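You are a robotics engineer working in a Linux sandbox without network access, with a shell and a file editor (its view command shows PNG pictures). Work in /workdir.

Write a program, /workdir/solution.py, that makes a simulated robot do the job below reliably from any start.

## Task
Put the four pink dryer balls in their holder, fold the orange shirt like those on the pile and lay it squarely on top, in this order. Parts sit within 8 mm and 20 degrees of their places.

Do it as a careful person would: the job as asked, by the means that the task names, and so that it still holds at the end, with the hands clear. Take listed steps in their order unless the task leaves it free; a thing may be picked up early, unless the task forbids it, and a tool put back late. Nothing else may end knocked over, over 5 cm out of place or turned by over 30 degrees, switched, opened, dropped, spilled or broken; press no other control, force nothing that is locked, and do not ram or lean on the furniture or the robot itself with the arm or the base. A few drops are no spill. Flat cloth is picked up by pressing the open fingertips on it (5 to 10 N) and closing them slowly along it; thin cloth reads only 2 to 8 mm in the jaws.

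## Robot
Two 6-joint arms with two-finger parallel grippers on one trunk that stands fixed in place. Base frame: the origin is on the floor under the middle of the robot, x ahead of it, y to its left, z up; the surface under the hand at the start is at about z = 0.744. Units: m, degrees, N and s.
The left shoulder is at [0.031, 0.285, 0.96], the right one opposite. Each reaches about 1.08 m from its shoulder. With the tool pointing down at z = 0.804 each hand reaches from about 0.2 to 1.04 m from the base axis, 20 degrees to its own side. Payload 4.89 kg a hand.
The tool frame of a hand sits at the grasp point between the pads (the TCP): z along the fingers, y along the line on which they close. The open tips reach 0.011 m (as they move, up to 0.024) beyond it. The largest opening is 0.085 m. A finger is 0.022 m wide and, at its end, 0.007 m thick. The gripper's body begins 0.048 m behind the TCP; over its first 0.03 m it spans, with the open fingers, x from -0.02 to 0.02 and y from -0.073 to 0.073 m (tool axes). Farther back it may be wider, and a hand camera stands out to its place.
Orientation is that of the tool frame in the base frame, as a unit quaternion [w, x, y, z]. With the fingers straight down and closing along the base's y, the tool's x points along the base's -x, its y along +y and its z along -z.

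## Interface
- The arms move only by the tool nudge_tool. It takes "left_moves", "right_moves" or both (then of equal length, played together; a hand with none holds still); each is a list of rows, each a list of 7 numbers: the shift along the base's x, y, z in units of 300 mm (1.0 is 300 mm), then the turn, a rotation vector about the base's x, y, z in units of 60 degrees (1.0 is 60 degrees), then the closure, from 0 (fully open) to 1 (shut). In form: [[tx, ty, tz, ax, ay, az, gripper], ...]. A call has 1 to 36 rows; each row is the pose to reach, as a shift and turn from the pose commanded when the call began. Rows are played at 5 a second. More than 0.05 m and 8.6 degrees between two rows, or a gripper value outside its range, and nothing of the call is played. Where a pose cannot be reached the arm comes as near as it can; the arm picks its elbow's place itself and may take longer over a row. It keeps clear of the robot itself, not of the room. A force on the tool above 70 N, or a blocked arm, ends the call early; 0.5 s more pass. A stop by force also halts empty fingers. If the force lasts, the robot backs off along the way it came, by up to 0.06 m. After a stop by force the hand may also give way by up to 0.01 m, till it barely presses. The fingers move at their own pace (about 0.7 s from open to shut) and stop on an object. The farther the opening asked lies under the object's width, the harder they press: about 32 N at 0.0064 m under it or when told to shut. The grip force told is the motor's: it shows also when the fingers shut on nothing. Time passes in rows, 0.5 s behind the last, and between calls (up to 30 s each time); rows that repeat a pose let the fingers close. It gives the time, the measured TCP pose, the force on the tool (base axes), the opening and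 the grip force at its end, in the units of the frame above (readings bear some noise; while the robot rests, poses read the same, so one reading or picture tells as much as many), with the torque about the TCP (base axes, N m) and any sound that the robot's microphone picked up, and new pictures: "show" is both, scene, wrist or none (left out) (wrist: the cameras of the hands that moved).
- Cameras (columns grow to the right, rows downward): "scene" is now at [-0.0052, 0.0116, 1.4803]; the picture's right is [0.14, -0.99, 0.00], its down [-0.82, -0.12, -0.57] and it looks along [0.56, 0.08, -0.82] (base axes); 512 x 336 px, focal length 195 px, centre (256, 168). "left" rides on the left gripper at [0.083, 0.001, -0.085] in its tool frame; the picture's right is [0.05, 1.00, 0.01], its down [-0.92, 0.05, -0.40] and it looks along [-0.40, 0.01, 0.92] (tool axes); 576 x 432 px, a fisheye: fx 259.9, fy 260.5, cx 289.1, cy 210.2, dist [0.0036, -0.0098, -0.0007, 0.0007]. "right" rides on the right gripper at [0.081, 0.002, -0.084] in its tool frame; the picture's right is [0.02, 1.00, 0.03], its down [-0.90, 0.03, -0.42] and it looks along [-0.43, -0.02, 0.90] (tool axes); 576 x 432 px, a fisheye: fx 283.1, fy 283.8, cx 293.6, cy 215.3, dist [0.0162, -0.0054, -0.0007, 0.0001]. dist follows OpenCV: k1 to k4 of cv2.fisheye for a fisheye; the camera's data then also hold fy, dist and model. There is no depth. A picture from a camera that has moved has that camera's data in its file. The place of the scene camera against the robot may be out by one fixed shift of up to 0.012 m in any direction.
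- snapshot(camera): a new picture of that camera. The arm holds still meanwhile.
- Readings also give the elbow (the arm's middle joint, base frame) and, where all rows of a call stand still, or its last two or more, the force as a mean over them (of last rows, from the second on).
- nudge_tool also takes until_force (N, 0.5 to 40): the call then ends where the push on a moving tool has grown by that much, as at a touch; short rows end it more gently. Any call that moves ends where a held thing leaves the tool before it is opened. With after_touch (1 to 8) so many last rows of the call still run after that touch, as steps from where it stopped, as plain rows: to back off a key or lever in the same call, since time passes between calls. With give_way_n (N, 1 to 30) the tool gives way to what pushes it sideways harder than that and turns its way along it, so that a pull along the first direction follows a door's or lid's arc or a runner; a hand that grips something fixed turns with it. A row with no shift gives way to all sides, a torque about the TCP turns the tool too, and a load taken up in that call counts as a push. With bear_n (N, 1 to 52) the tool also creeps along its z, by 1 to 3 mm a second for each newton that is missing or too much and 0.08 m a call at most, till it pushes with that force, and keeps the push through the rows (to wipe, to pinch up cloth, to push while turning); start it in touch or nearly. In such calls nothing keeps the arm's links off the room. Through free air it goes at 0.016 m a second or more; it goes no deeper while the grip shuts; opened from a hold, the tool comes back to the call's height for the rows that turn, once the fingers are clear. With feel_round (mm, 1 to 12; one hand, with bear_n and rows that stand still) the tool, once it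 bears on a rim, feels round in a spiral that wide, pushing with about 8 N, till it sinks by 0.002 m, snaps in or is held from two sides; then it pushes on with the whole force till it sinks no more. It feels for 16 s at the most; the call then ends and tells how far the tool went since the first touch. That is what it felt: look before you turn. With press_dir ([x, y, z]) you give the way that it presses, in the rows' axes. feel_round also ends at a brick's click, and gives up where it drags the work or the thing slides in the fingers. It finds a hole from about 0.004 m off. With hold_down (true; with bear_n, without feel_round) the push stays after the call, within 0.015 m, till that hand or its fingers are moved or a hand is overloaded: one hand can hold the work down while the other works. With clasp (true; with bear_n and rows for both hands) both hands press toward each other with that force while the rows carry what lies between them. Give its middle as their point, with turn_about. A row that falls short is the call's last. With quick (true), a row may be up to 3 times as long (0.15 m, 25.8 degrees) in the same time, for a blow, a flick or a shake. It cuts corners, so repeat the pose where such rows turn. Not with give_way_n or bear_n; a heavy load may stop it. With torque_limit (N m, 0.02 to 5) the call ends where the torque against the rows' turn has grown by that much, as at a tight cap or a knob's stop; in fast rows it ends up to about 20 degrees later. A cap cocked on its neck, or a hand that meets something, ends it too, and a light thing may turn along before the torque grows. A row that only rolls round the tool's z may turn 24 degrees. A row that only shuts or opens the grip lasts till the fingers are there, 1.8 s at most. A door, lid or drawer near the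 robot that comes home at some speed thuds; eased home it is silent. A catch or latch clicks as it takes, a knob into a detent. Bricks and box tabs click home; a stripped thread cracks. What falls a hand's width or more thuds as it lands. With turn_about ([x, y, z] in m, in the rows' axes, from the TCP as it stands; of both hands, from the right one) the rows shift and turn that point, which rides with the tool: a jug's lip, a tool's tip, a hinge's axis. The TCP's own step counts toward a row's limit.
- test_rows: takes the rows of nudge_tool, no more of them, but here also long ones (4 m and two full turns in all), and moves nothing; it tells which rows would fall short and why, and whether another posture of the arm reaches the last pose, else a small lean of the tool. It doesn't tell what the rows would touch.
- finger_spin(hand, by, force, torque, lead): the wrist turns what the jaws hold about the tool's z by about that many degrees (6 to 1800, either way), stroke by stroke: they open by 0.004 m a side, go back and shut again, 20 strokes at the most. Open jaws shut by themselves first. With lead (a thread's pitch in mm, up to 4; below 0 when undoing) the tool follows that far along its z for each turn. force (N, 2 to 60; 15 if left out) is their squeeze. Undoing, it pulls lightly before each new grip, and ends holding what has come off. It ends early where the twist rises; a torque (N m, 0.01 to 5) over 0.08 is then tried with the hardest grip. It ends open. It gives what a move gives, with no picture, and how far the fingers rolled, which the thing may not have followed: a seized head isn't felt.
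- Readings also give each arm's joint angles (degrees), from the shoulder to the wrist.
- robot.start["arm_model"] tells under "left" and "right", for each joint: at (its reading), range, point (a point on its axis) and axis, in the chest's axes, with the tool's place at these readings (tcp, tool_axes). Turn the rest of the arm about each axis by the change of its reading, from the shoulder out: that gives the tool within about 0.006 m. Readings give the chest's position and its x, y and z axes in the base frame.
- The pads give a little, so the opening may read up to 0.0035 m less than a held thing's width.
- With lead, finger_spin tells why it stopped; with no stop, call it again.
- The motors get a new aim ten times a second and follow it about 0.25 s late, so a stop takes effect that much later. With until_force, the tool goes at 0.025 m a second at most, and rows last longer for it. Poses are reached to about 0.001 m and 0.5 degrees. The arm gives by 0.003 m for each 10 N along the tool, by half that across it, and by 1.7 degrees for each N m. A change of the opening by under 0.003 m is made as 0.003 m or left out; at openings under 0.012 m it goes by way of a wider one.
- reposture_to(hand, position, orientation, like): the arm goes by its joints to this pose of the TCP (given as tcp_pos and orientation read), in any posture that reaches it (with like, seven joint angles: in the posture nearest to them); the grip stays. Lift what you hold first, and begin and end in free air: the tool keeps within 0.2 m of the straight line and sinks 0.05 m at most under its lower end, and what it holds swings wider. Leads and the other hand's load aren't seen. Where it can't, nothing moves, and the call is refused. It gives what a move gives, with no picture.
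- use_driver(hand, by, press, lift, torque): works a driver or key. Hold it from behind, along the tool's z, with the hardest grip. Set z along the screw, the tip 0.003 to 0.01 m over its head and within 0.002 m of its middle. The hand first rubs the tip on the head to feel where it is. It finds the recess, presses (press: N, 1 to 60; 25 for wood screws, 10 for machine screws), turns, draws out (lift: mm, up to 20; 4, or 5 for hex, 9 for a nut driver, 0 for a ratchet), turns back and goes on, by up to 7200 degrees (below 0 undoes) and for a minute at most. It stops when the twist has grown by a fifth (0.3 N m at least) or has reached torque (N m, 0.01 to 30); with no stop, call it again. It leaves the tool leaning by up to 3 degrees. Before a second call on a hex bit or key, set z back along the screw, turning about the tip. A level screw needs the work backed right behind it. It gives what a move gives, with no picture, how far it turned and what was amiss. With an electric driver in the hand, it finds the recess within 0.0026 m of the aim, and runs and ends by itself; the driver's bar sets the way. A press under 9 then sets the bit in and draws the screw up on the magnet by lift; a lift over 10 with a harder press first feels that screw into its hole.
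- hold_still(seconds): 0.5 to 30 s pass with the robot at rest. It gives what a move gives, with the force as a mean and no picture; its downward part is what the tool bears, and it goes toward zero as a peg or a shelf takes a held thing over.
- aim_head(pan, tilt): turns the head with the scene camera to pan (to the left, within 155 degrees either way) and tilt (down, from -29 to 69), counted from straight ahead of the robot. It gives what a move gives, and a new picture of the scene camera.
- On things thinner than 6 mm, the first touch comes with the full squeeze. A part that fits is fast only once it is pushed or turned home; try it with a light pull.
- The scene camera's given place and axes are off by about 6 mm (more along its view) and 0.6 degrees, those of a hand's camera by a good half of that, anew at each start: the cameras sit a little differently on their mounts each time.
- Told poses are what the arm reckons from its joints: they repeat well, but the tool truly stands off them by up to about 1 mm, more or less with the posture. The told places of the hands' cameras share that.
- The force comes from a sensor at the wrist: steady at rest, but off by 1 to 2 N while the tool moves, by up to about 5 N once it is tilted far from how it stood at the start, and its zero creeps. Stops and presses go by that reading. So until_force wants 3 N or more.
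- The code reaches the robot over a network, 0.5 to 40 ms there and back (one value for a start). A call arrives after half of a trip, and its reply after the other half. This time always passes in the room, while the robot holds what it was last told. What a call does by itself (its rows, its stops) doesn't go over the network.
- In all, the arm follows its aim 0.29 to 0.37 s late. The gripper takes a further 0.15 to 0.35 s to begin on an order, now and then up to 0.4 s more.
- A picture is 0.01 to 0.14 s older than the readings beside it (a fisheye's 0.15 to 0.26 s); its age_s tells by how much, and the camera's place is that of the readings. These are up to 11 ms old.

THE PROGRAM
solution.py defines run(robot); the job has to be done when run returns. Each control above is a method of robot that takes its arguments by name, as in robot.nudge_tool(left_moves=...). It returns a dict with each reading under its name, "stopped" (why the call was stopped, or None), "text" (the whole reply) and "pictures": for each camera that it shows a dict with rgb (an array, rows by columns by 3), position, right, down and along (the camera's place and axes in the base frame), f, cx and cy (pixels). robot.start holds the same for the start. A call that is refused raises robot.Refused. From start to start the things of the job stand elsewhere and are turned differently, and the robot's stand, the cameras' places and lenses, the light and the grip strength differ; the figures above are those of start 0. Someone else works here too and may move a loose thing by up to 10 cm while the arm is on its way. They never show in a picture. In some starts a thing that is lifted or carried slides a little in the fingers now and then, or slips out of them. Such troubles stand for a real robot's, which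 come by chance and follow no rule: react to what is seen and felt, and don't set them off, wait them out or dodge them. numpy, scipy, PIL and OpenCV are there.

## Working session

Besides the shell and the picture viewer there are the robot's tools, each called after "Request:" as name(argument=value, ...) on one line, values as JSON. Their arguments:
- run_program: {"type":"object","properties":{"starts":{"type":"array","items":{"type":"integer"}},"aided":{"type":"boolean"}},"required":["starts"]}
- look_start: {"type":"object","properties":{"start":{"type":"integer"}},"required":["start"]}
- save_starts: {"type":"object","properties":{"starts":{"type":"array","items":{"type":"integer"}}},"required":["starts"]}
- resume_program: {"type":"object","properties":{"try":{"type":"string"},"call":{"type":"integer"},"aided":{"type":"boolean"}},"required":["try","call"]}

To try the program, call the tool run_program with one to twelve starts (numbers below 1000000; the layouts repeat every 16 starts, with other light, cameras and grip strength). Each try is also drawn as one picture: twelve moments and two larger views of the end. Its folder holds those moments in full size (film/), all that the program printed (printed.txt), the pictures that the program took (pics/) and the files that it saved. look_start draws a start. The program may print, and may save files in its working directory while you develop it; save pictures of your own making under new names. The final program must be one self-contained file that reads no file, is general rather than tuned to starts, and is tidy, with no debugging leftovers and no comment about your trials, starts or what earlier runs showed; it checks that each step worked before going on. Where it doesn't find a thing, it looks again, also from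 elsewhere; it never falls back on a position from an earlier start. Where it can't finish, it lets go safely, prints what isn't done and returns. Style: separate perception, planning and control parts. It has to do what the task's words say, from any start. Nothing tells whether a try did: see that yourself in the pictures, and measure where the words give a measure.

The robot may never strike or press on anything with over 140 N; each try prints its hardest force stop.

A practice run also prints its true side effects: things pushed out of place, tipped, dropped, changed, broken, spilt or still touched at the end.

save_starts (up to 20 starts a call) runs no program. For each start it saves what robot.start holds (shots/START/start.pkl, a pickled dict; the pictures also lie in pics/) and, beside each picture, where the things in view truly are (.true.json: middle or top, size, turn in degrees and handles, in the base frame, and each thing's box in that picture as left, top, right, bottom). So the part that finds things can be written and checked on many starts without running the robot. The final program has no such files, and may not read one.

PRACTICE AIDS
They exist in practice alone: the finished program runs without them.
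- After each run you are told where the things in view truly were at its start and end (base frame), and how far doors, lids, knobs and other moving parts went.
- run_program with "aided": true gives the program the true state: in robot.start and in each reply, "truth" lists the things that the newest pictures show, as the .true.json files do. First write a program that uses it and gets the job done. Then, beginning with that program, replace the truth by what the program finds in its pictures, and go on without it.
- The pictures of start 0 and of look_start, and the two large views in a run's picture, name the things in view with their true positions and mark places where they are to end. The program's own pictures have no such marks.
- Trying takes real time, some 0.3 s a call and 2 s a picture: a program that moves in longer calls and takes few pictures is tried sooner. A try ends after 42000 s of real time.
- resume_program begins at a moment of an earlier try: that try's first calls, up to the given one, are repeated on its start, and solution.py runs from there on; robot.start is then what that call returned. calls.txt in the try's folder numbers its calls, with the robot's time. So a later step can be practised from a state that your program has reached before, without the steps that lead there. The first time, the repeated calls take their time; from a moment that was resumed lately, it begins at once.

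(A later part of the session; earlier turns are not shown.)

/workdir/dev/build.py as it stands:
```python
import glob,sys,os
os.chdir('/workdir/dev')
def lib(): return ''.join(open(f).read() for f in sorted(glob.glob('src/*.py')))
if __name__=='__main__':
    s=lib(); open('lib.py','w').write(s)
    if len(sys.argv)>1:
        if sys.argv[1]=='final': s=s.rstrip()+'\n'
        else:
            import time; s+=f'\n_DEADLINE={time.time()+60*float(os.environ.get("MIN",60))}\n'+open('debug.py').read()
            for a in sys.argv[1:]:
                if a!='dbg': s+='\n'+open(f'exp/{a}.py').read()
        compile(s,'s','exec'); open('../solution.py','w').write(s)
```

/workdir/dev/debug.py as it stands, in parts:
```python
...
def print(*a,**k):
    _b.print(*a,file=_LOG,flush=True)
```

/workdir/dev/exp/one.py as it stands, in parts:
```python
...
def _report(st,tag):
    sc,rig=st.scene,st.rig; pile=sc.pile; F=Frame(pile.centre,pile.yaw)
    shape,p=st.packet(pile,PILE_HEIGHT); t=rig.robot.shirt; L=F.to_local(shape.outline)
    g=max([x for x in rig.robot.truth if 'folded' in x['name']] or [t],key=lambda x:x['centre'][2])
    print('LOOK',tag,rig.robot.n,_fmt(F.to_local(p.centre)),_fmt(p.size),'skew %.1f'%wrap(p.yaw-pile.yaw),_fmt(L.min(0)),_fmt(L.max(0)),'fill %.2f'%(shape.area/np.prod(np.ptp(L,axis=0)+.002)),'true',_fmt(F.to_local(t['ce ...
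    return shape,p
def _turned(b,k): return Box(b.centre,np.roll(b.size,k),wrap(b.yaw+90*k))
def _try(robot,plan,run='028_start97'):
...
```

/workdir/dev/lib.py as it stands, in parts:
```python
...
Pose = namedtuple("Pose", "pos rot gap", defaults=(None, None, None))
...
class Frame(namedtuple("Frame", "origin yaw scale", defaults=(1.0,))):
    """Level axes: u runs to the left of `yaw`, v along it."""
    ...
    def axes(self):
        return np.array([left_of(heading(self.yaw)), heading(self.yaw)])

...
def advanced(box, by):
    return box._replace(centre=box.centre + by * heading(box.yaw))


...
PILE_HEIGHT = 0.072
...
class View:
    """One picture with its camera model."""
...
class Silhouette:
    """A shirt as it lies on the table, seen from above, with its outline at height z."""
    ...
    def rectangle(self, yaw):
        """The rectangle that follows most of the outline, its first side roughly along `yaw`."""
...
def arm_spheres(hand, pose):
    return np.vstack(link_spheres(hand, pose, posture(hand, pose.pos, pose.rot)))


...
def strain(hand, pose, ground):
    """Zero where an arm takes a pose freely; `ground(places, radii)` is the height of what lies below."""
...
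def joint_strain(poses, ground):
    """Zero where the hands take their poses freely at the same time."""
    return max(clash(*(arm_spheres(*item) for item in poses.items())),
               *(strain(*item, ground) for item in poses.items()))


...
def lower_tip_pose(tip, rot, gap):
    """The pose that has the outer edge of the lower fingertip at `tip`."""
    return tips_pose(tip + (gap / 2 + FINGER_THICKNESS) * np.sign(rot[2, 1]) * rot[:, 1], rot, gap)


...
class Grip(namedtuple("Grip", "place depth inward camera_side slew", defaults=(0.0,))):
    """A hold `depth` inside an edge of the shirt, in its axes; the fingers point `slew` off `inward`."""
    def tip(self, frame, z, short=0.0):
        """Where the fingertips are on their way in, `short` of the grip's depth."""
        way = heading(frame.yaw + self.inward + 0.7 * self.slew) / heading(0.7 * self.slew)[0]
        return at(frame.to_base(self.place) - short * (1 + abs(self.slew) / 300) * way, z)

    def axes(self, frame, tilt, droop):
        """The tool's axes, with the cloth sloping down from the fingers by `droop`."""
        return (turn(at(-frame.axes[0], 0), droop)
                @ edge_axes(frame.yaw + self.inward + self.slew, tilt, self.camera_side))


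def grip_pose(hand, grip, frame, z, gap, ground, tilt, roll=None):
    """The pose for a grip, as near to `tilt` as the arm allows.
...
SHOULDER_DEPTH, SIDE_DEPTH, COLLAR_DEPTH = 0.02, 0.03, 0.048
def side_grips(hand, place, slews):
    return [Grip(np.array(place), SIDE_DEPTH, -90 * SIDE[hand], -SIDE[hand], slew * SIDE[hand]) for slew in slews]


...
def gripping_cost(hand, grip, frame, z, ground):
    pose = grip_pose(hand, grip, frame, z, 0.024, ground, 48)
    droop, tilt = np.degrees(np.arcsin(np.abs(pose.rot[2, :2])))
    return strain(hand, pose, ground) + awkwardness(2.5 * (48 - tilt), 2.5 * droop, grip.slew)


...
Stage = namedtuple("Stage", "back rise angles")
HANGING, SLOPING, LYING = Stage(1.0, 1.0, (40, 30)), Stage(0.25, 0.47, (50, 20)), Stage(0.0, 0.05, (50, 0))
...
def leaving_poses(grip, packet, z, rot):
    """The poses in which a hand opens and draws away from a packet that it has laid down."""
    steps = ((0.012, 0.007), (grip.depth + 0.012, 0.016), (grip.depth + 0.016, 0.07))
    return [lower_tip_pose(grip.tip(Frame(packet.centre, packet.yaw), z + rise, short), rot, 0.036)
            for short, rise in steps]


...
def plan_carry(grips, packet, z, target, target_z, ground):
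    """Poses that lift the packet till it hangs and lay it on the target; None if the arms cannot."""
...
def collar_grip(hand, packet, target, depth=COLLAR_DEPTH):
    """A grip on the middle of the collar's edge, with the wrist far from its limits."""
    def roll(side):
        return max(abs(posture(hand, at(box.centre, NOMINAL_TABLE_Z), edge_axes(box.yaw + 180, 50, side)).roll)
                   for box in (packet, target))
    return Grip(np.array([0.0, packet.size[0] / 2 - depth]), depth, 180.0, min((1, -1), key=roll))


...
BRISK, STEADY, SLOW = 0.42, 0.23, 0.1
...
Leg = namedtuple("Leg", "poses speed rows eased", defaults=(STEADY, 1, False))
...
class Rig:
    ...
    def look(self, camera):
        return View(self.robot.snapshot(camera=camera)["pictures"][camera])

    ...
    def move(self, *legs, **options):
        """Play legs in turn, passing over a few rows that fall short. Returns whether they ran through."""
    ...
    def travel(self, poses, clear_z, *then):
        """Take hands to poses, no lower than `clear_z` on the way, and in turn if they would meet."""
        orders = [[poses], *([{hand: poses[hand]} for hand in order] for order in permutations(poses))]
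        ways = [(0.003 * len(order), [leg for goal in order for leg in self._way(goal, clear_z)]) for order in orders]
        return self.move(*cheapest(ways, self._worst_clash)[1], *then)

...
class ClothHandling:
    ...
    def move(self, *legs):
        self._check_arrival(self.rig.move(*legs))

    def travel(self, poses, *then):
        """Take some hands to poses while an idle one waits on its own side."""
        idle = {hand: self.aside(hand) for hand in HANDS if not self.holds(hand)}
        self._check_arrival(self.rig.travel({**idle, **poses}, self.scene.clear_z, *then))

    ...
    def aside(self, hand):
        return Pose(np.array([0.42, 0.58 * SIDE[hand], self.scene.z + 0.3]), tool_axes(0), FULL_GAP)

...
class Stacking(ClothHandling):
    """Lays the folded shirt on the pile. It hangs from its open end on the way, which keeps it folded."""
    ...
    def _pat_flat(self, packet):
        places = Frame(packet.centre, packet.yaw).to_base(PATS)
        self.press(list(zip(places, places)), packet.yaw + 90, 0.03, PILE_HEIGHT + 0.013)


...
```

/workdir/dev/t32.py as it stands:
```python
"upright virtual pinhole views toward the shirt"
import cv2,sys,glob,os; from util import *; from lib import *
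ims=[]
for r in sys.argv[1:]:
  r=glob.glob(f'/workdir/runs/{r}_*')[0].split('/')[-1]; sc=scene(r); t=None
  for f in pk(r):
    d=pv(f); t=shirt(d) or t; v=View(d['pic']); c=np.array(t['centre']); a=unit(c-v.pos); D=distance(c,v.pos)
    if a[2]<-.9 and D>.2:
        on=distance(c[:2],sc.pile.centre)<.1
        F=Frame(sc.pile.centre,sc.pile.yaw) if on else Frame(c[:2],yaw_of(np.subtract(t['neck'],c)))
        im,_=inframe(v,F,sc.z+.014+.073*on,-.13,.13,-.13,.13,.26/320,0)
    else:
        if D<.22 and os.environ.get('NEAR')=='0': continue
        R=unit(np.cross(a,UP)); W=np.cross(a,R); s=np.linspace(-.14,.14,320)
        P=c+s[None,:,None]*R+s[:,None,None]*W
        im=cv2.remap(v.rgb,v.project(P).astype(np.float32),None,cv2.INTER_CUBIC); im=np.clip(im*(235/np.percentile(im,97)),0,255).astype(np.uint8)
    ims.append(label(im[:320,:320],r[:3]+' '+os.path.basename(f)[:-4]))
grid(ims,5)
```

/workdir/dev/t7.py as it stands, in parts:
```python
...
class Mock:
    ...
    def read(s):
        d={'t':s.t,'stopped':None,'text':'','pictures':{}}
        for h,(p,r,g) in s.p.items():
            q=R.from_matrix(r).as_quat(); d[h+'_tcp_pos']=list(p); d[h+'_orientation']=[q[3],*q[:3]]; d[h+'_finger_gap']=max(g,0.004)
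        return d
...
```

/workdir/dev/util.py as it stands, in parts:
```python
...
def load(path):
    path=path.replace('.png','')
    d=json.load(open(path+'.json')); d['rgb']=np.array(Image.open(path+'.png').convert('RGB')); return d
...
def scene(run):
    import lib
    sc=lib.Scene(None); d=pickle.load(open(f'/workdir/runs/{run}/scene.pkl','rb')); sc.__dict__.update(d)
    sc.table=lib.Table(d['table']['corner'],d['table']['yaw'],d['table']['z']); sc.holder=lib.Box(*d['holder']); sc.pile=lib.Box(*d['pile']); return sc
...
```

View /workdir/pics/m.png

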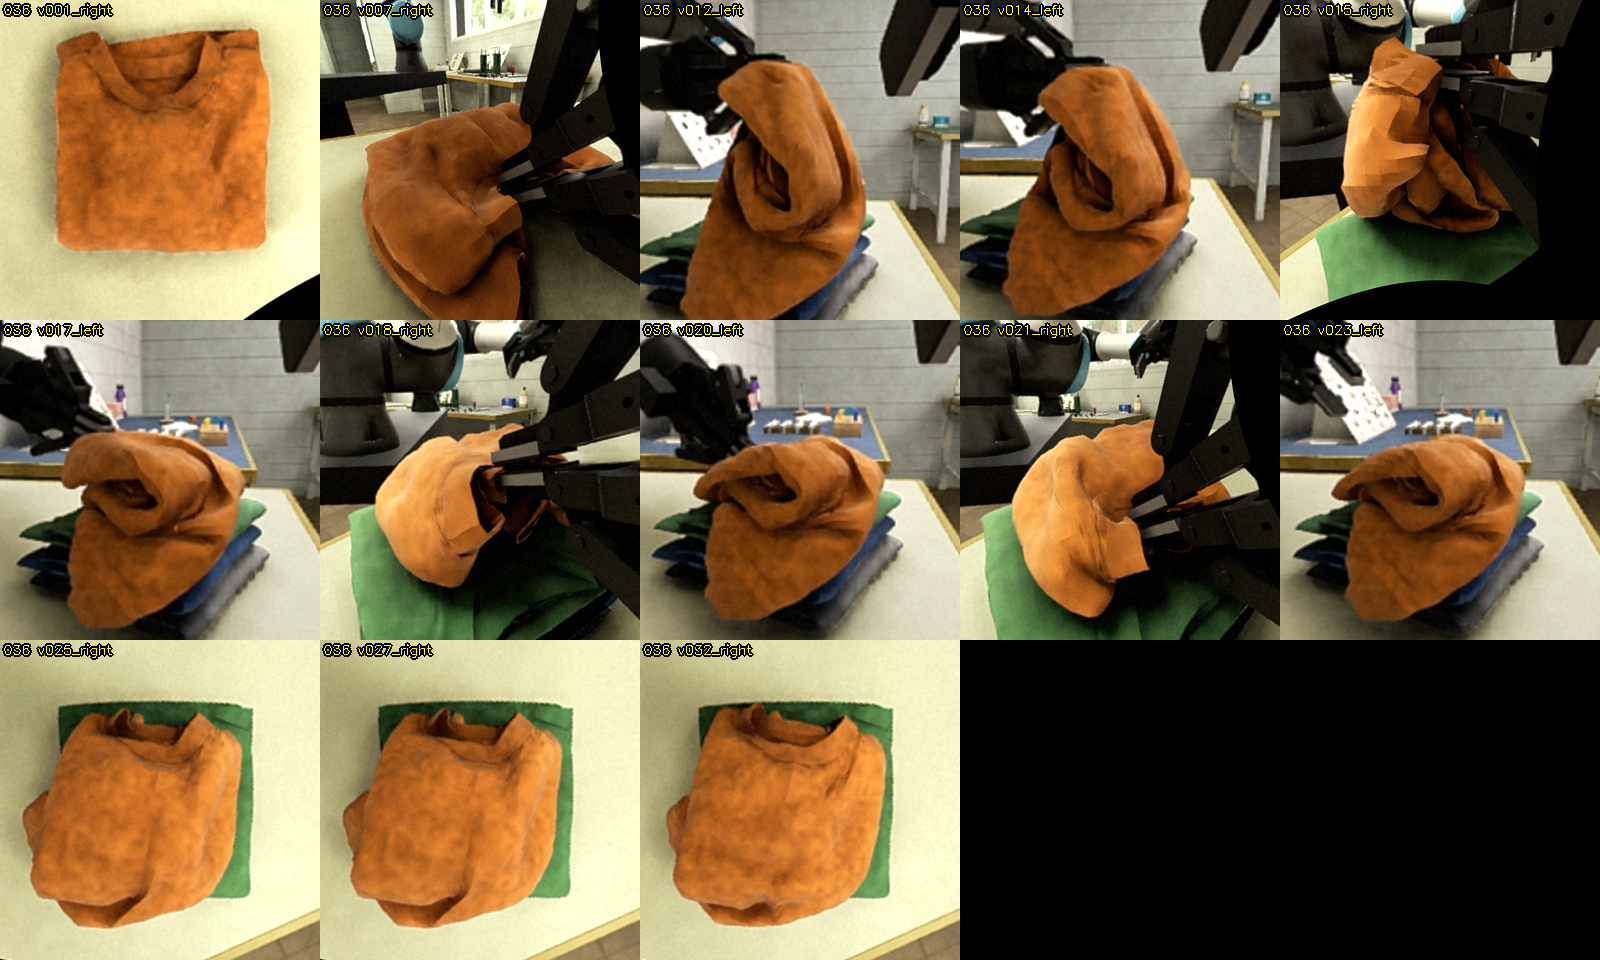

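```bash
cd /workdir/dev && cat > exp/e37.py <<'E'
HANGING=Stage(0.8,1.05,(60,0)); SLOPING=Stage(0.2,0.47,(50,0))
def _plan(sc,packet,slew=45,side=-1,depth=.04):
    a,b=_turned(packet,2),_turned(sc.pile,2)
    g=Grip(np.array([-.012*np.sin(np.radians(slew)),a.size[0]/2-depth]),depth,180.,side,slew)
    return plan_carry({'right':g},a,sc.z,advanced(b,.006),sc.z+PILE_HEIGHT,sc.ground),a
def _lab(robot): _try(robot,_plan)
E
cat > t33.py <<'E'
import sys; from util import *; import lib
exec(open('lib.py').read()); exec(open('exp/one.py').read()); exec(open(f'exp/e37.py').read())
sc=scene('028_start97'); v=View(load('../runs/032_start113/pics/188_right')); sh=Silhouette(v,sc.table,v.pos[:2],sc.z+.014)
packet=sh.rectangle(-45); hand='right'; pile=sc.pile
for slew in (-75,-60,-45,-30,0,30,45,60,75):
  for side in (1,-1):
    carry,box=_plan(sc,packet,slew,side)
    if carry: print(slew,side,[(side*np.degrees(np.arcsin(p[hand].rot[2,1::-1]))).round().tolist() for p in carry.rising+carry.laying])
E
python3 t33.py
```

```text
-75 -1 [[50.0, -0.0], [60.0, -0.0], [60.0, -0.0], [50.0, -0.0], [50.0, -0.0]]
-60 -1 [[50.0, -0.0], [60.0, -0.0], [60.0, -0.0], [50.0, -0.0], [44.0, -9.0]]
-45 1 [[-21.0, -21.0], [-11.0, -21.0], [50.0, 0.0], [33.0, -7.0], [15.0, -14.0]]
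-45 -1 [[40.0, -0.0], [50.0, -0.0], [50.0, -0.0], [33.0, -7.0], [15.0, -14.0]]
-30 1 [[21.0, -5.0], [50.0, 0.0], [50.0, 0.0], [21.0, -5.0], [2.0, -10.0]]
-30 -1 [[40.0, -0.0], [50.0, -0.0], [50.0, -0.0], [21.0, -5.0], [2.0, -10.0]]
0 1 [[40.0, 0.0], [50.0, 0.0], [40.0, -0.0], [10.0, -0.0], [-10.0, -0.0]]
0 -1 [[40.0, -0.0], [50.0, -0.0], [40.0, -0.0], [10.0, -0.0], [-10.0, -0.0]]
30 1 [[40.0, 0.0], [50.0, 0.0], [41.0, 5.0], [21.0, 5.0], [2.0, 10.0]]
30 -1 [[40.0, -0.0], [50.0, -0.0], [41.0, 5.0], [21.0, 5.0], [2.0, 10.0]]
45 1 [[40.0, 0.0], [50.0, 0.0], [50.0, 0.0], [33.0, 7.0], [15.0, 14.0]]
45 -1 [[40.0, -0.0], [50.0, -0.0], [33.0, 7.0], [20.0, -0.0], [3.0, 7.0]]
60 1 [[50.0, 0.0], [60.0, 0.0], [60.0, 0.0], [44.0, 9.0], [38.0, 17.0]]
75 1 [[50.0, 0.0], [60.0, 0.0], [60.0, 0.0], [50.0, 0.0], [50.0, 0.0]]
```

```bash
cd /workdir/dev && cat > exp/e38.py <<'E'
HANGING=Stage(0.8,1.0,(60,-10)); SLOPING=Stage(0.15,0.47,(60,0))
def _plan(sc,packet,depth=.054):
    return plan_carry({'right':collar_grip('right',packet,sc.pile,depth)},packet,sc.z,advanced(sc.pile,.006),sc.z+PILE_HEIGHT,sc.ground),packet
def _poses(sc,packet,carry):
    F=Frame(packet.centre,packet.yaw); g=carry.grips['right']
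    lg=min(side_grips('left',(packet.size[1]/2-SIDE_DEPTH,packet.size[0]/2-.04),range(-20,61,20)),key=lambda g:gripping_cost('left',g,F,sc.z,sc.ground))
    rot=grip_pose('left',lg,F,sc.z,.024,sc.ground,48).rot
    up=lower_tip_pose(lg.tip(F,sc.z+.055,-.012),rot,.008)._replace(gap=0.0); down=lower_tip_pose(lg.tip(F,sc.z+.008),rot,.008)._replace(gap=0.0)
    R=lambda short,h,gap,tilt:lower_tip_pose(g.tip(F,sc.z+h,short),g.axes(F,tilt,0),gap)
    print(lg,g,[joint_strain({'left':l,'right':r},sc.ground) for l in (up,down) for r in (R(.07,.04,.085,58),R(0,0,.085,58),R(0,0,.03,48))])
    return F,lg,rot,up,down,R
def _scoop(self,grips,frame,rots,gaps,_plain=Stacking.scoop):
    sc=self.scene; packet=_P[0]; F,lg,rot,up,down,R=_poses(sc,packet,_P[1])
    _plain(self,{'left':lg},F,{'left':rot},(.08,.06,.042,.024)); self.move(Leg({'left':up},SLOW))
    self.travel({'right':R(.07,.04,.085,58)},Leg({'right':R(.07,.001,.085,58)},.07)); self.rig.look('right')
    self.move(Leg({'right':R(0,.001,.085,58)},.06)); self.rig.look('right')
    self.move(Leg({'left':down},SLOW),*[Leg({'left':p},s) for p,s in zip(leaving_poses(lg,packet,sc.z,rot),(.02,.06,.15))])
    for gap,tilt in ((.06,54),(.03,48)): self.move(Leg({'right':Pose(gap=gap)}),Leg({'right':R(0,.001,gap,tilt)},.05))
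    self.move(Leg({'right':Pose(gap=0.0)})); self.move(Leg({'left':self.aside('left')},BRISK))
Stacking.scoop=_scoop
_P=[]
def _lab(robot):
    def plan(sc,packet):
        c,b=_plan(sc,packet); _P.extend([packet,c]); return c,b
    st=_try(robot,plan); st._pat_flat(st.packet(st.scene.pile,PILE_HEIGHT)[1]); _report(st,'patted')
E
cat > t33.py <<'E'
import sys; from util import *; import lib
exec(open('lib.py').read()); exec(open('exp/one.py').read()); exec(open(f'exp/e38.py').read())
sc=scene('028_start97'); v=View(load('../runs/032_start113/pics/188_right')); sh=Silhouette(v,sc.table,v.pos[:2],sc.z+.014)
packet=sh.rectangle(-45); _poses(sc,packet,_plan(sc,packet)[0])
E
python3 t33.py;  MIN=120 python3 build.py pre full lab labrun one e38
```

```text
Grip(place=array([0.05474278, 0.04701198]), depth=0.03, inward=-90.0, camera_side=-1.0, slew=20.0) Grip(place=array([0.        , 0.03301198]), depth=0.054, inward=180.0, camera_side=1, slew=0.0) [np.float64(0.0280635862203073), np.float64(0.04747613211446994), np.float64(0.040585714594301284), np.float64(0.0280635862203073), np.float64(0.016288064751844855), np.float64(0.012727747233263365)]
```

```bash
cd /workdir/dev && cat >> t33.py <<'E'
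F,lg,rot,up,down,R=_poses(sc,packet,_plan(sc,packet)[0])
for tilt in (48,52,58):
    print(tilt,[round(strain('right',r,sc.ground),3) for r in (R(.062,.04,.085,tilt),R(.062,0,.085,tilt),R(0,0,.085,tilt))])
for v in (.047,.03,.015):
  for slew in (0,20,40):
    for h in (.04,.055):
        g=side_grips('left',(packet.size[1]/2-SIDE_DEPTH,v),[slew])[0]; rot=grip_pose('left',g,F,sc.z,.024,sc.ground,48).rot
        up=lower_tip_pose(g.tip(F,sc.z+h,-.005),rot,.008)
        A=arm_spheres('left',up); B=arm_spheres('right',R(0,0,.085,50)); D=cdist(A[:,:3],B[:,:3])-A[:,3:]-B[:,3]
        print(v,slew,h,round(strain('left',up,sc.ground),3),np.degrees(np.arcsin(rot[2,1::-1])).round(),round(D.min(),3),np.unravel_index(D.argmin(),D.shape),len(A))
E
python3 t33.py | tail -21
```

```text
48 [0.0, 0.0, 0.0]
52 [0.0, 0.0, 0.0]
58 [np.float64(0.021), np.float64(0.019), 0.0]
0.047 0 0.04 0.0 [-46. -15.] -0.004 (np.int64(26), np.int64(25)) 28
0.047 0 0.055 0.0 [-46. -15.] -0.009 (np.int64(26), np.int64(25)) 28
0.047 20 0.04 0.0 [-48.   0.] -0.005 (np.int64(26), np.int64(25)) 28
0.047 20 0.055 0.0 [-48.   0.] -0.011 (np.int64(26), np.int64(25)) 28
0.047 40 0.04 0.0 [-48.   0.] -0.006 (np.int64(26), np.int64(25)) 28
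0.047 40 0.055 0.0 [-48.   0.] -0.012 (np.int64(26), np.int64(25)) 28
0.03 0 0.04 0.0 [-47. -10.] 0.004 (np.int64(26), np.int64(25)) 28
0.03 0 0.055 0.0 [-47. -10.] -0.0 (np.int64(26), np.int64(25)) 28
0.03 20 0.04 0.0 [-48.   0.] 0.003 (np.int64(26), np.int64(25)) 28
0.03 20 0.055 0.0 [-48.   0.] -0.002 (np.int64(26), np.int64(25)) 28
0.03 40 0.04 0.0 [-48.   0.] 0.002 (np.int64(26), np.int64(25)) 28
0.03 40 0.055 0.0 [-48.   0.] -0.003 (np.int64(26), np.int64(25)) 28
0.015 0 0.04 0.0 [-48.  -5.] 0.012 (np.int64(26), np.int64(25)) 28
0.015 0 0.055 0.0 [-48.  -5.] 0.008 (np.int64(26), np.int64(25)) 28
0.015 20 0.04 0.0 [-48.   0.] 0.012 (np.int64(26), np.int64(25)) 28
0.015 20 0.055 0.0 [-48.   0.] 0.008 (np.int64(26), np.int64(25)) 28
0.015 40 0.04 0.0 [-48.   0.] 0.012 (np.int64(26), np.int64(25)) 28
0.015 40 0.055 0.0 [-48.   0.] 0.007 (np.int64(26), np.int64(25)) 28
```

```bash
cd /workdir/dev && sed -i 's/,58)/,52)/g; s/R(.07,/R(.064,/g; s/(.06,54)/(.06,50)/; s/sc.z+.055,-.012/sc.z+.05,-.006/; s/packet.size\[0\]\/2-.04)/packet.size[0]\/2-.045)/' exp/e38.py && MIN=150 python3 build.py pre full lab labrun one e38
```

```text
(no output)
```

Request:
resume_program(try="032_start113", call=155, aided=true)

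```text
start 113: the program ran to its end; ended at 439 s after 42 calls; force stops 0; side effects: none; picture: runs/037_start113/film.png
truly, at the start (base frame, m): ball holder middle [0.713, -0.719, 0.749], turned 107.0 degrees; dryer ball middle [0.573, -0.56, 0.761], turned -115.0 degrees; dryer ball middle [0.373, -0.556, 0.761], turned 138.0 degrees; dryer ball middle [0.481, -0.599, 0.761], turned -22.0 degrees; dryer ball middle [0.409, -0.36, 0.761], turned -51.0 degrees; orange toddler shirt middle [0.709, -0.17, 0.76], its own corners (two of the hem, then the upper outer ends) [[0.644, -0.11, 0.738], [0.707, -0.07, 0.739], [0.787, -0.132, 0.739], [0.717, -0.237, 0.738]], the middle of its top edge [0.796, -0.181, 0.752], 20% lying open; folded toddler shirt middle [0.274, -0.743, 0.796]; folded toddler shirt middle [0.28, -0.741, 0.772]; folded toddler shirt middle [0.271, -0.739, 0.748]
truly, at the end (base frame, m): ball holder middle [0.713, -0.719, 0.749], turned 107.0 degrees; dryer ball middle [0.753, -0.735, 0.765], turned -120.0 degrees; dryer ball middle [0.695, -0.758, 0.765], turned -177.0 degrees; dryer ball middle [0.736, -0.686, 0.765], turned -13.0 degrees; dryer ball middle [0.68, -0.702, 0.765], turned -66.0 degrees; orange toddler shirt middle [0.275, -0.733, 0.818], its own corners (two of the hem, then the upper outer ends) [[0.288, -0.705, 0.806], [0.26, -0.784, 0.824], [0.266, -0.775, 0.829], [0.306, -0.766, 0.828]], the middle of its top edge [0.316, -0.809, 0.824], 18% lying open; folded toddler shirt middle [0.275, -0.742, 0.793]; folded toddler shirt middle [0.28, -0.74, 0.77]; folded toddler shirt middle [0.272, -0.739, 0.748]
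```

```bash
cd /workdir/dev; grep -v "   >" ../runs/037_start113/log.txt | cut -c1-200 | head -16;  grep "LOOK\|Error\|STOP\|TEXT" ../runs/037_start113/log.txt | cut -c1-260; python3 t32.py 037
```

```text
Grip(place=array([0.05480337, 0.04220565]), depth=0.03, inward=-90.0, camera_side=-1.0, slew=20.0) Grip(place=array([0.        , 0.03320565]), depth=0.054, inward=180.0, camera_side=1, slew=0.0) [np.f
[2] scoop<_scoop<_try rows=16q dt=4.4 t=354.3 real=4 cpu=0.4 l:[0.785,-0.203,0.779] F[-0.9,2.9,-5.5] g82.1 r:[0.42,-0.58,1.036] F[0.4,0.6,-0.1] g85.1 
[3] scoop<_scoop<_try rows=2 dt=1.7 t=356.0 real=7 l:[0.784,-0.205,0.776] F[-0.7,2.9,-5.6] g60.0 
[4] scoop<_scoop<_try rows=2 dt=1.5 t=357.5 real=18 l:[0.78,-0.21,0.772] F[-0.7,2.7,-5.0] g42.0 
[5] scoop<_scoop<_try rows=2 dt=1.5 t=359.0 real=31 l:[0.778,-0.215,0.766] F[-0.4,3.8,-3.8] g23.6 
[6] scoop<_scoop<_try rows=1 dt=5.7 t=364.7 real=99 l:[0.778,-0.215,0.766] F[-0.9,3.5,-5.5] g6.8 
[7] _scoop<_try<_lab rows=3 dt=1.3 t=366.0 real=116 l:[0.778,-0.216,0.81] F[-1.1,2.4,-6.9] g6.8 
[8] _scoop<_try<_lab rows=11q dt=3.2 t=369.2 real=156 r:[0.774,-0.285,0.782] F[-1.1,0.1,-0.6] g85.1 
[10] _scoop<_try<_lab rows=6 dt=1.9 t=371.1 real=184 r:[0.721,-0.249,0.783] F[-0.1,-0.1,-0.7] g85.1 
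[12] _scoop<_try<_lab rows=11 dt=3.0 t=374.1 real=223 l:[0.794,-0.172,0.84] F[-0.8,2.2,-6.4] g35.5 
[13] _scoop<_try<_lab rows=3 dt=1.9 t=376.0 real=242 r:[0.732,-0.256,0.777] F[-0.6,0.6,-1.0] g60.4 
[14] _scoop<_try<_lab rows=3 dt=6.1 t=382.1 real=313 r:[0.742,-0.263,0.77] F[-0.5,0.3,-0.1] g30.4 
[15] _scoop<_try<_lab rows=1 dt=2.8 t=384.9 real=350 r:[0.742,-0.263,0.77] F[-0.6,0.4,-0.4] g7.2 
[16] _scoop<_try<_lab rows=11q dt=3.0 t=387.9 real=395 l:[0.419,0.58,1.036] F[0.4,-0.4,-0.5] g85.1 
[18] _try<_lab<run rows=13 dt=3.4 t=391.3 real=447 r:[0.676,-0.219,0.973] F[-1.2,0.0,-2.1] g6.8 
[19] _try<_lab<run rows=36 dt=7.9 t=399.2 real=557 r:[0.268,-0.688,0.972] F[-1.3,0.4,-2.4] g6.8 
LOOK laid 35 (0.002,0.007) (0.154,0.166) skew -3.9 (-0.086,-0.073) (0.089,0.094) fill 0.83 true (0.005,-0.002) top 0.052 pile (0.001,0.005) [[-75.0, -66.0], [77.0, -62.0], [67.0, 77.0], [-66.0, 70.0]]
LOOK patted 42 (0.005,0.006) (0.155,0.163) skew -2.2 (-0.081,-0.073) (0.088,0.092) fill 0.87 true (0.007,-0.003) top 0.037 pile (0.003,0.005) [[-72.0, -68.0], [79.0, -66.0], [77.0, 77.0], [-69.0, 72.0]]
```

View /workdir/pics/m.png

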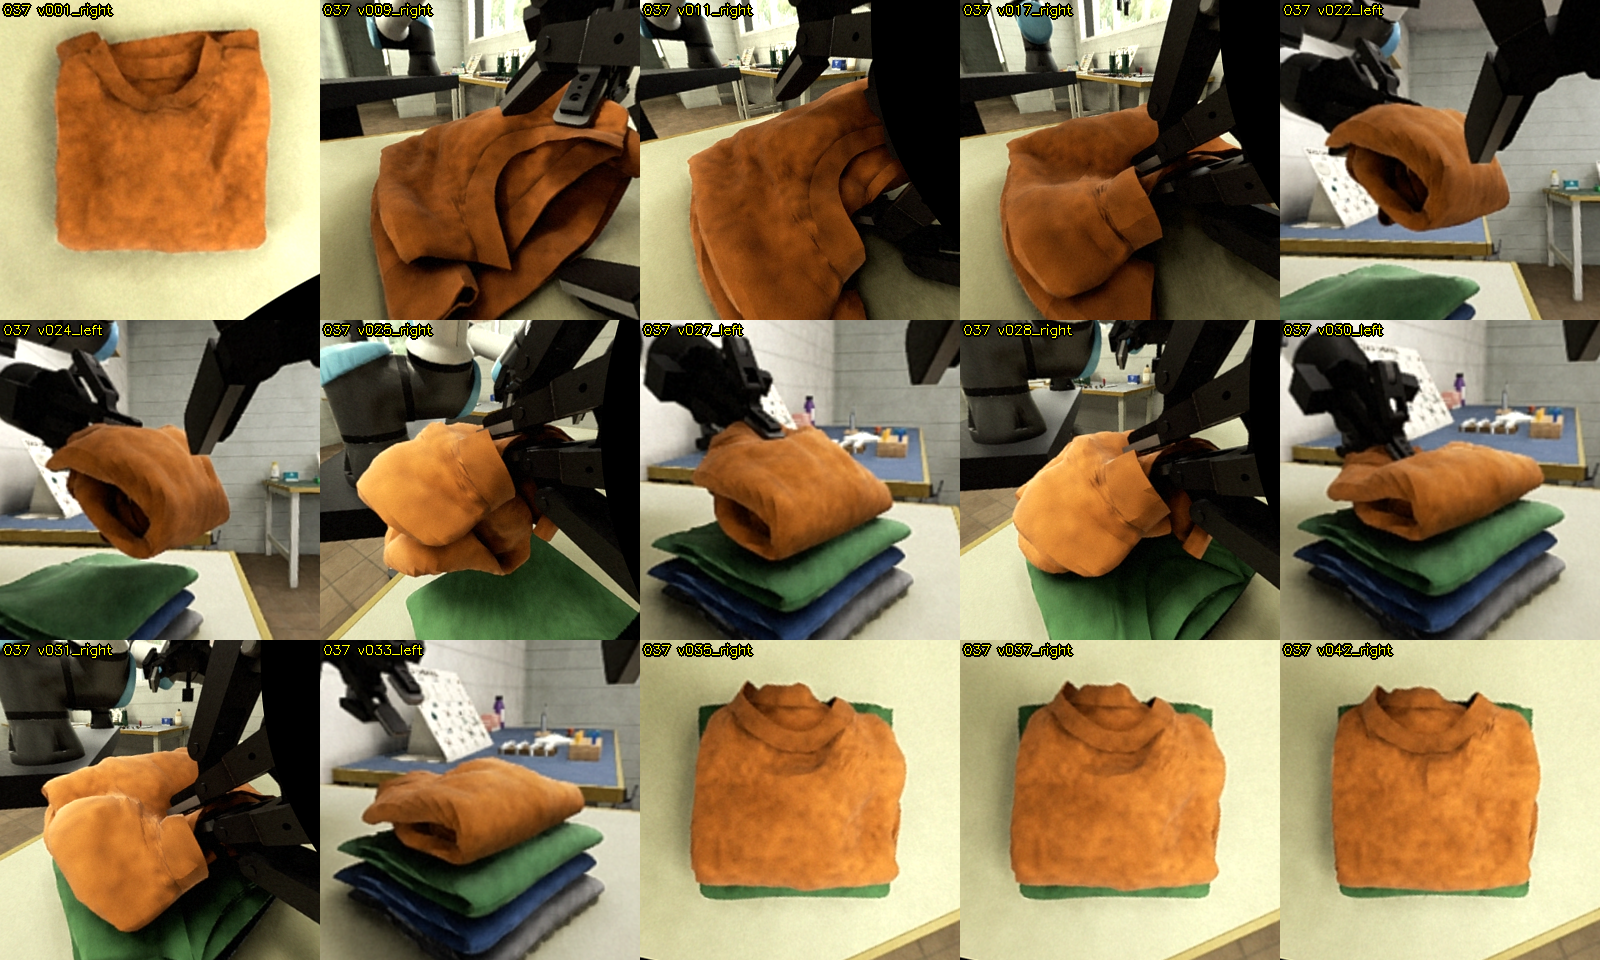

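```bash
cd /workdir/dev && ls && wc -l src/*.py && cat exp/e38.py && cat build.py
```

```text
base0.py
build.py
c1.py
c2.pkl
c2.py
c3.py
c4.py
c5.py
c6.py
c7.py
c8.py
cam0.py
debug.py
e1.py
ed.py
ends.py
ev.sh
exp
fin.py
hm.py
judge.py
judge2.py
lay.py
lib.py
lib_old.py
lint.py
mock.py
mont.py
necks.pkl
necks.py
piles.pkl
prof.npy
rays_snippet.txt
sheet.py
side.py
sl.pkl
sl.py
sl2.py
sl3.py
smoke.py
solution_032.py
sq.py
sq2.py
src
src_011
src_012
src_014
src_015
src_023
src_028
src_031
src_032
stages.py
t1.py
t10.py
t11.py
t12.py
t13.py
t14.py
t15.py
t16.py
t17.py
t18.py
t19.py
t2.py
t20.py
t21.py
t22.py
t23.py
t24.py
t25.py
t26.py
t27.py
t3.py
t30.py
t31.py
t32.py
t33.py
t4.py
t5.py
t6.py
t7.py
t8.py
t9.py
tops.py
util.py
zoom.py
   142 src/00_head.py
   232 src/10_percept.py
   267 src/12_percept_shirt.py
   190 src/20_plan.py
   416 src/22_plan_shirt.py
   157 src/30_control.py
   281 src/40_job.py
   448 src/45_shirt.py
    37 src/50_run.py
  2170 total
HANGING=Stage(0.8,1.0,(60,-10)); SLOPING=Stage(0.15,0.47,(60,0))
def _plan(sc,packet,depth=.054):
    return plan_carry({'right':collar_grip('right',packet,sc.pile,depth)},packet,sc.z,advanced(sc.pile,.006),sc.z+PILE_HEIGHT,sc.ground),packet
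def _poses(sc,packet,carry):
    F=Frame(packet.centre,packet.yaw); g=carry.grips['right']
    lg=min(side_grips('left',(packet.size[1]/2-SIDE_DEPTH,packet.size[0]/2-.045),range(-20,61,20)),key=lambda g:gripping_cost('left',g,F,sc.z,sc.ground))
    rot=grip_pose('left',lg,F,sc.z,.024,sc.ground,48).rot
    up=lower_tip_pose(lg.tip(F,sc.z+.05,-.006),rot,.008)._replace(gap=0.0); down=lower_tip_pose(lg.tip(F,sc.z+.008),rot,.008)._replace(gap=0.0)
    R=lambda short,h,gap,tilt:lower_tip_pose(g.tip(F,sc.z+h,short),g.axes(F,tilt,0),gap)
    print(lg,g,[joint_strain({'left':l,'right':r},sc.ground) for l in (up,down) for r in (R(.064,.04,.085,52),R(0,0,.085,52),R(0,0,.03,48))])
    return F,lg,rot,up,down,R
def _scoop(self,grips,frame,rots,gaps,_plain=Stacking.scoop):
    sc=self.scene; packet=_P[0]; F,lg,rot,up,down,R=_poses(sc,packet,_P[1])
    _plain(self,{'left':lg},F,{'left':rot},(.08,.06,.042,.024)); self.move(Leg({'left':up},SLOW))
    self.travel({'right':R(.064,.04,.085,52)},Leg({'right':R(.064,.001,.085,52)},.07)); self.rig.look('right')
    self.move(Leg({'right':R(0,.001,.085,52)},.06)); self.rig.look('right')
    self.move(Leg({'left':down},SLOW),*[Leg({'left':p},s) for p,s in zip(leaving_poses(lg,packet,sc.z,rot),(.02,.06,.15))])
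    for gap,tilt in ((.06,50),(.03,48)): self.move(Leg({'right':Pose(gap=gap)}),Leg({'right':R(0,.001,gap,tilt)},.05))
    self.move(Leg({'right':Pose(gap=0.0)})); self.move(Leg({'left':self.aside('left')},BRISK))
Stacking.scoop=_scoop
_P=[]
def _lab(robot):
    def plan(sc,packet):
        c,b=_plan(sc,packet); _P.extend([packet,c]); return c,b
    st=_try(robot,plan); st._pat_flat(st.packet(st.scene.pile,PILE_HEIGHT)[1]); _report(st,'patted')
import glob,sys,os
os.chdir('/workdir/dev')
def lib(): return ''.join(open(f).read() for f in sorted(glob.glob('src/*.py')))
if __name__=='__main__':
    s=lib(); open('lib.py','w').write(s)
    if len(sys.argv)>1:
        if sys.argv[1]=='final': s=s.rstrip()+'\n'
        else:
            import time; s+=f'\n_DEADLINE={time.time()+60*float(os.environ.get("MIN",60))}\n'+open('debug.py').read()
            for a in sys.argv[1:]:
                if a!='dbg': s+='\n'+open(f'exp/{a}.py').read()
        compile(s,'s','exec'); open('../solution.py','w').write(s)
```

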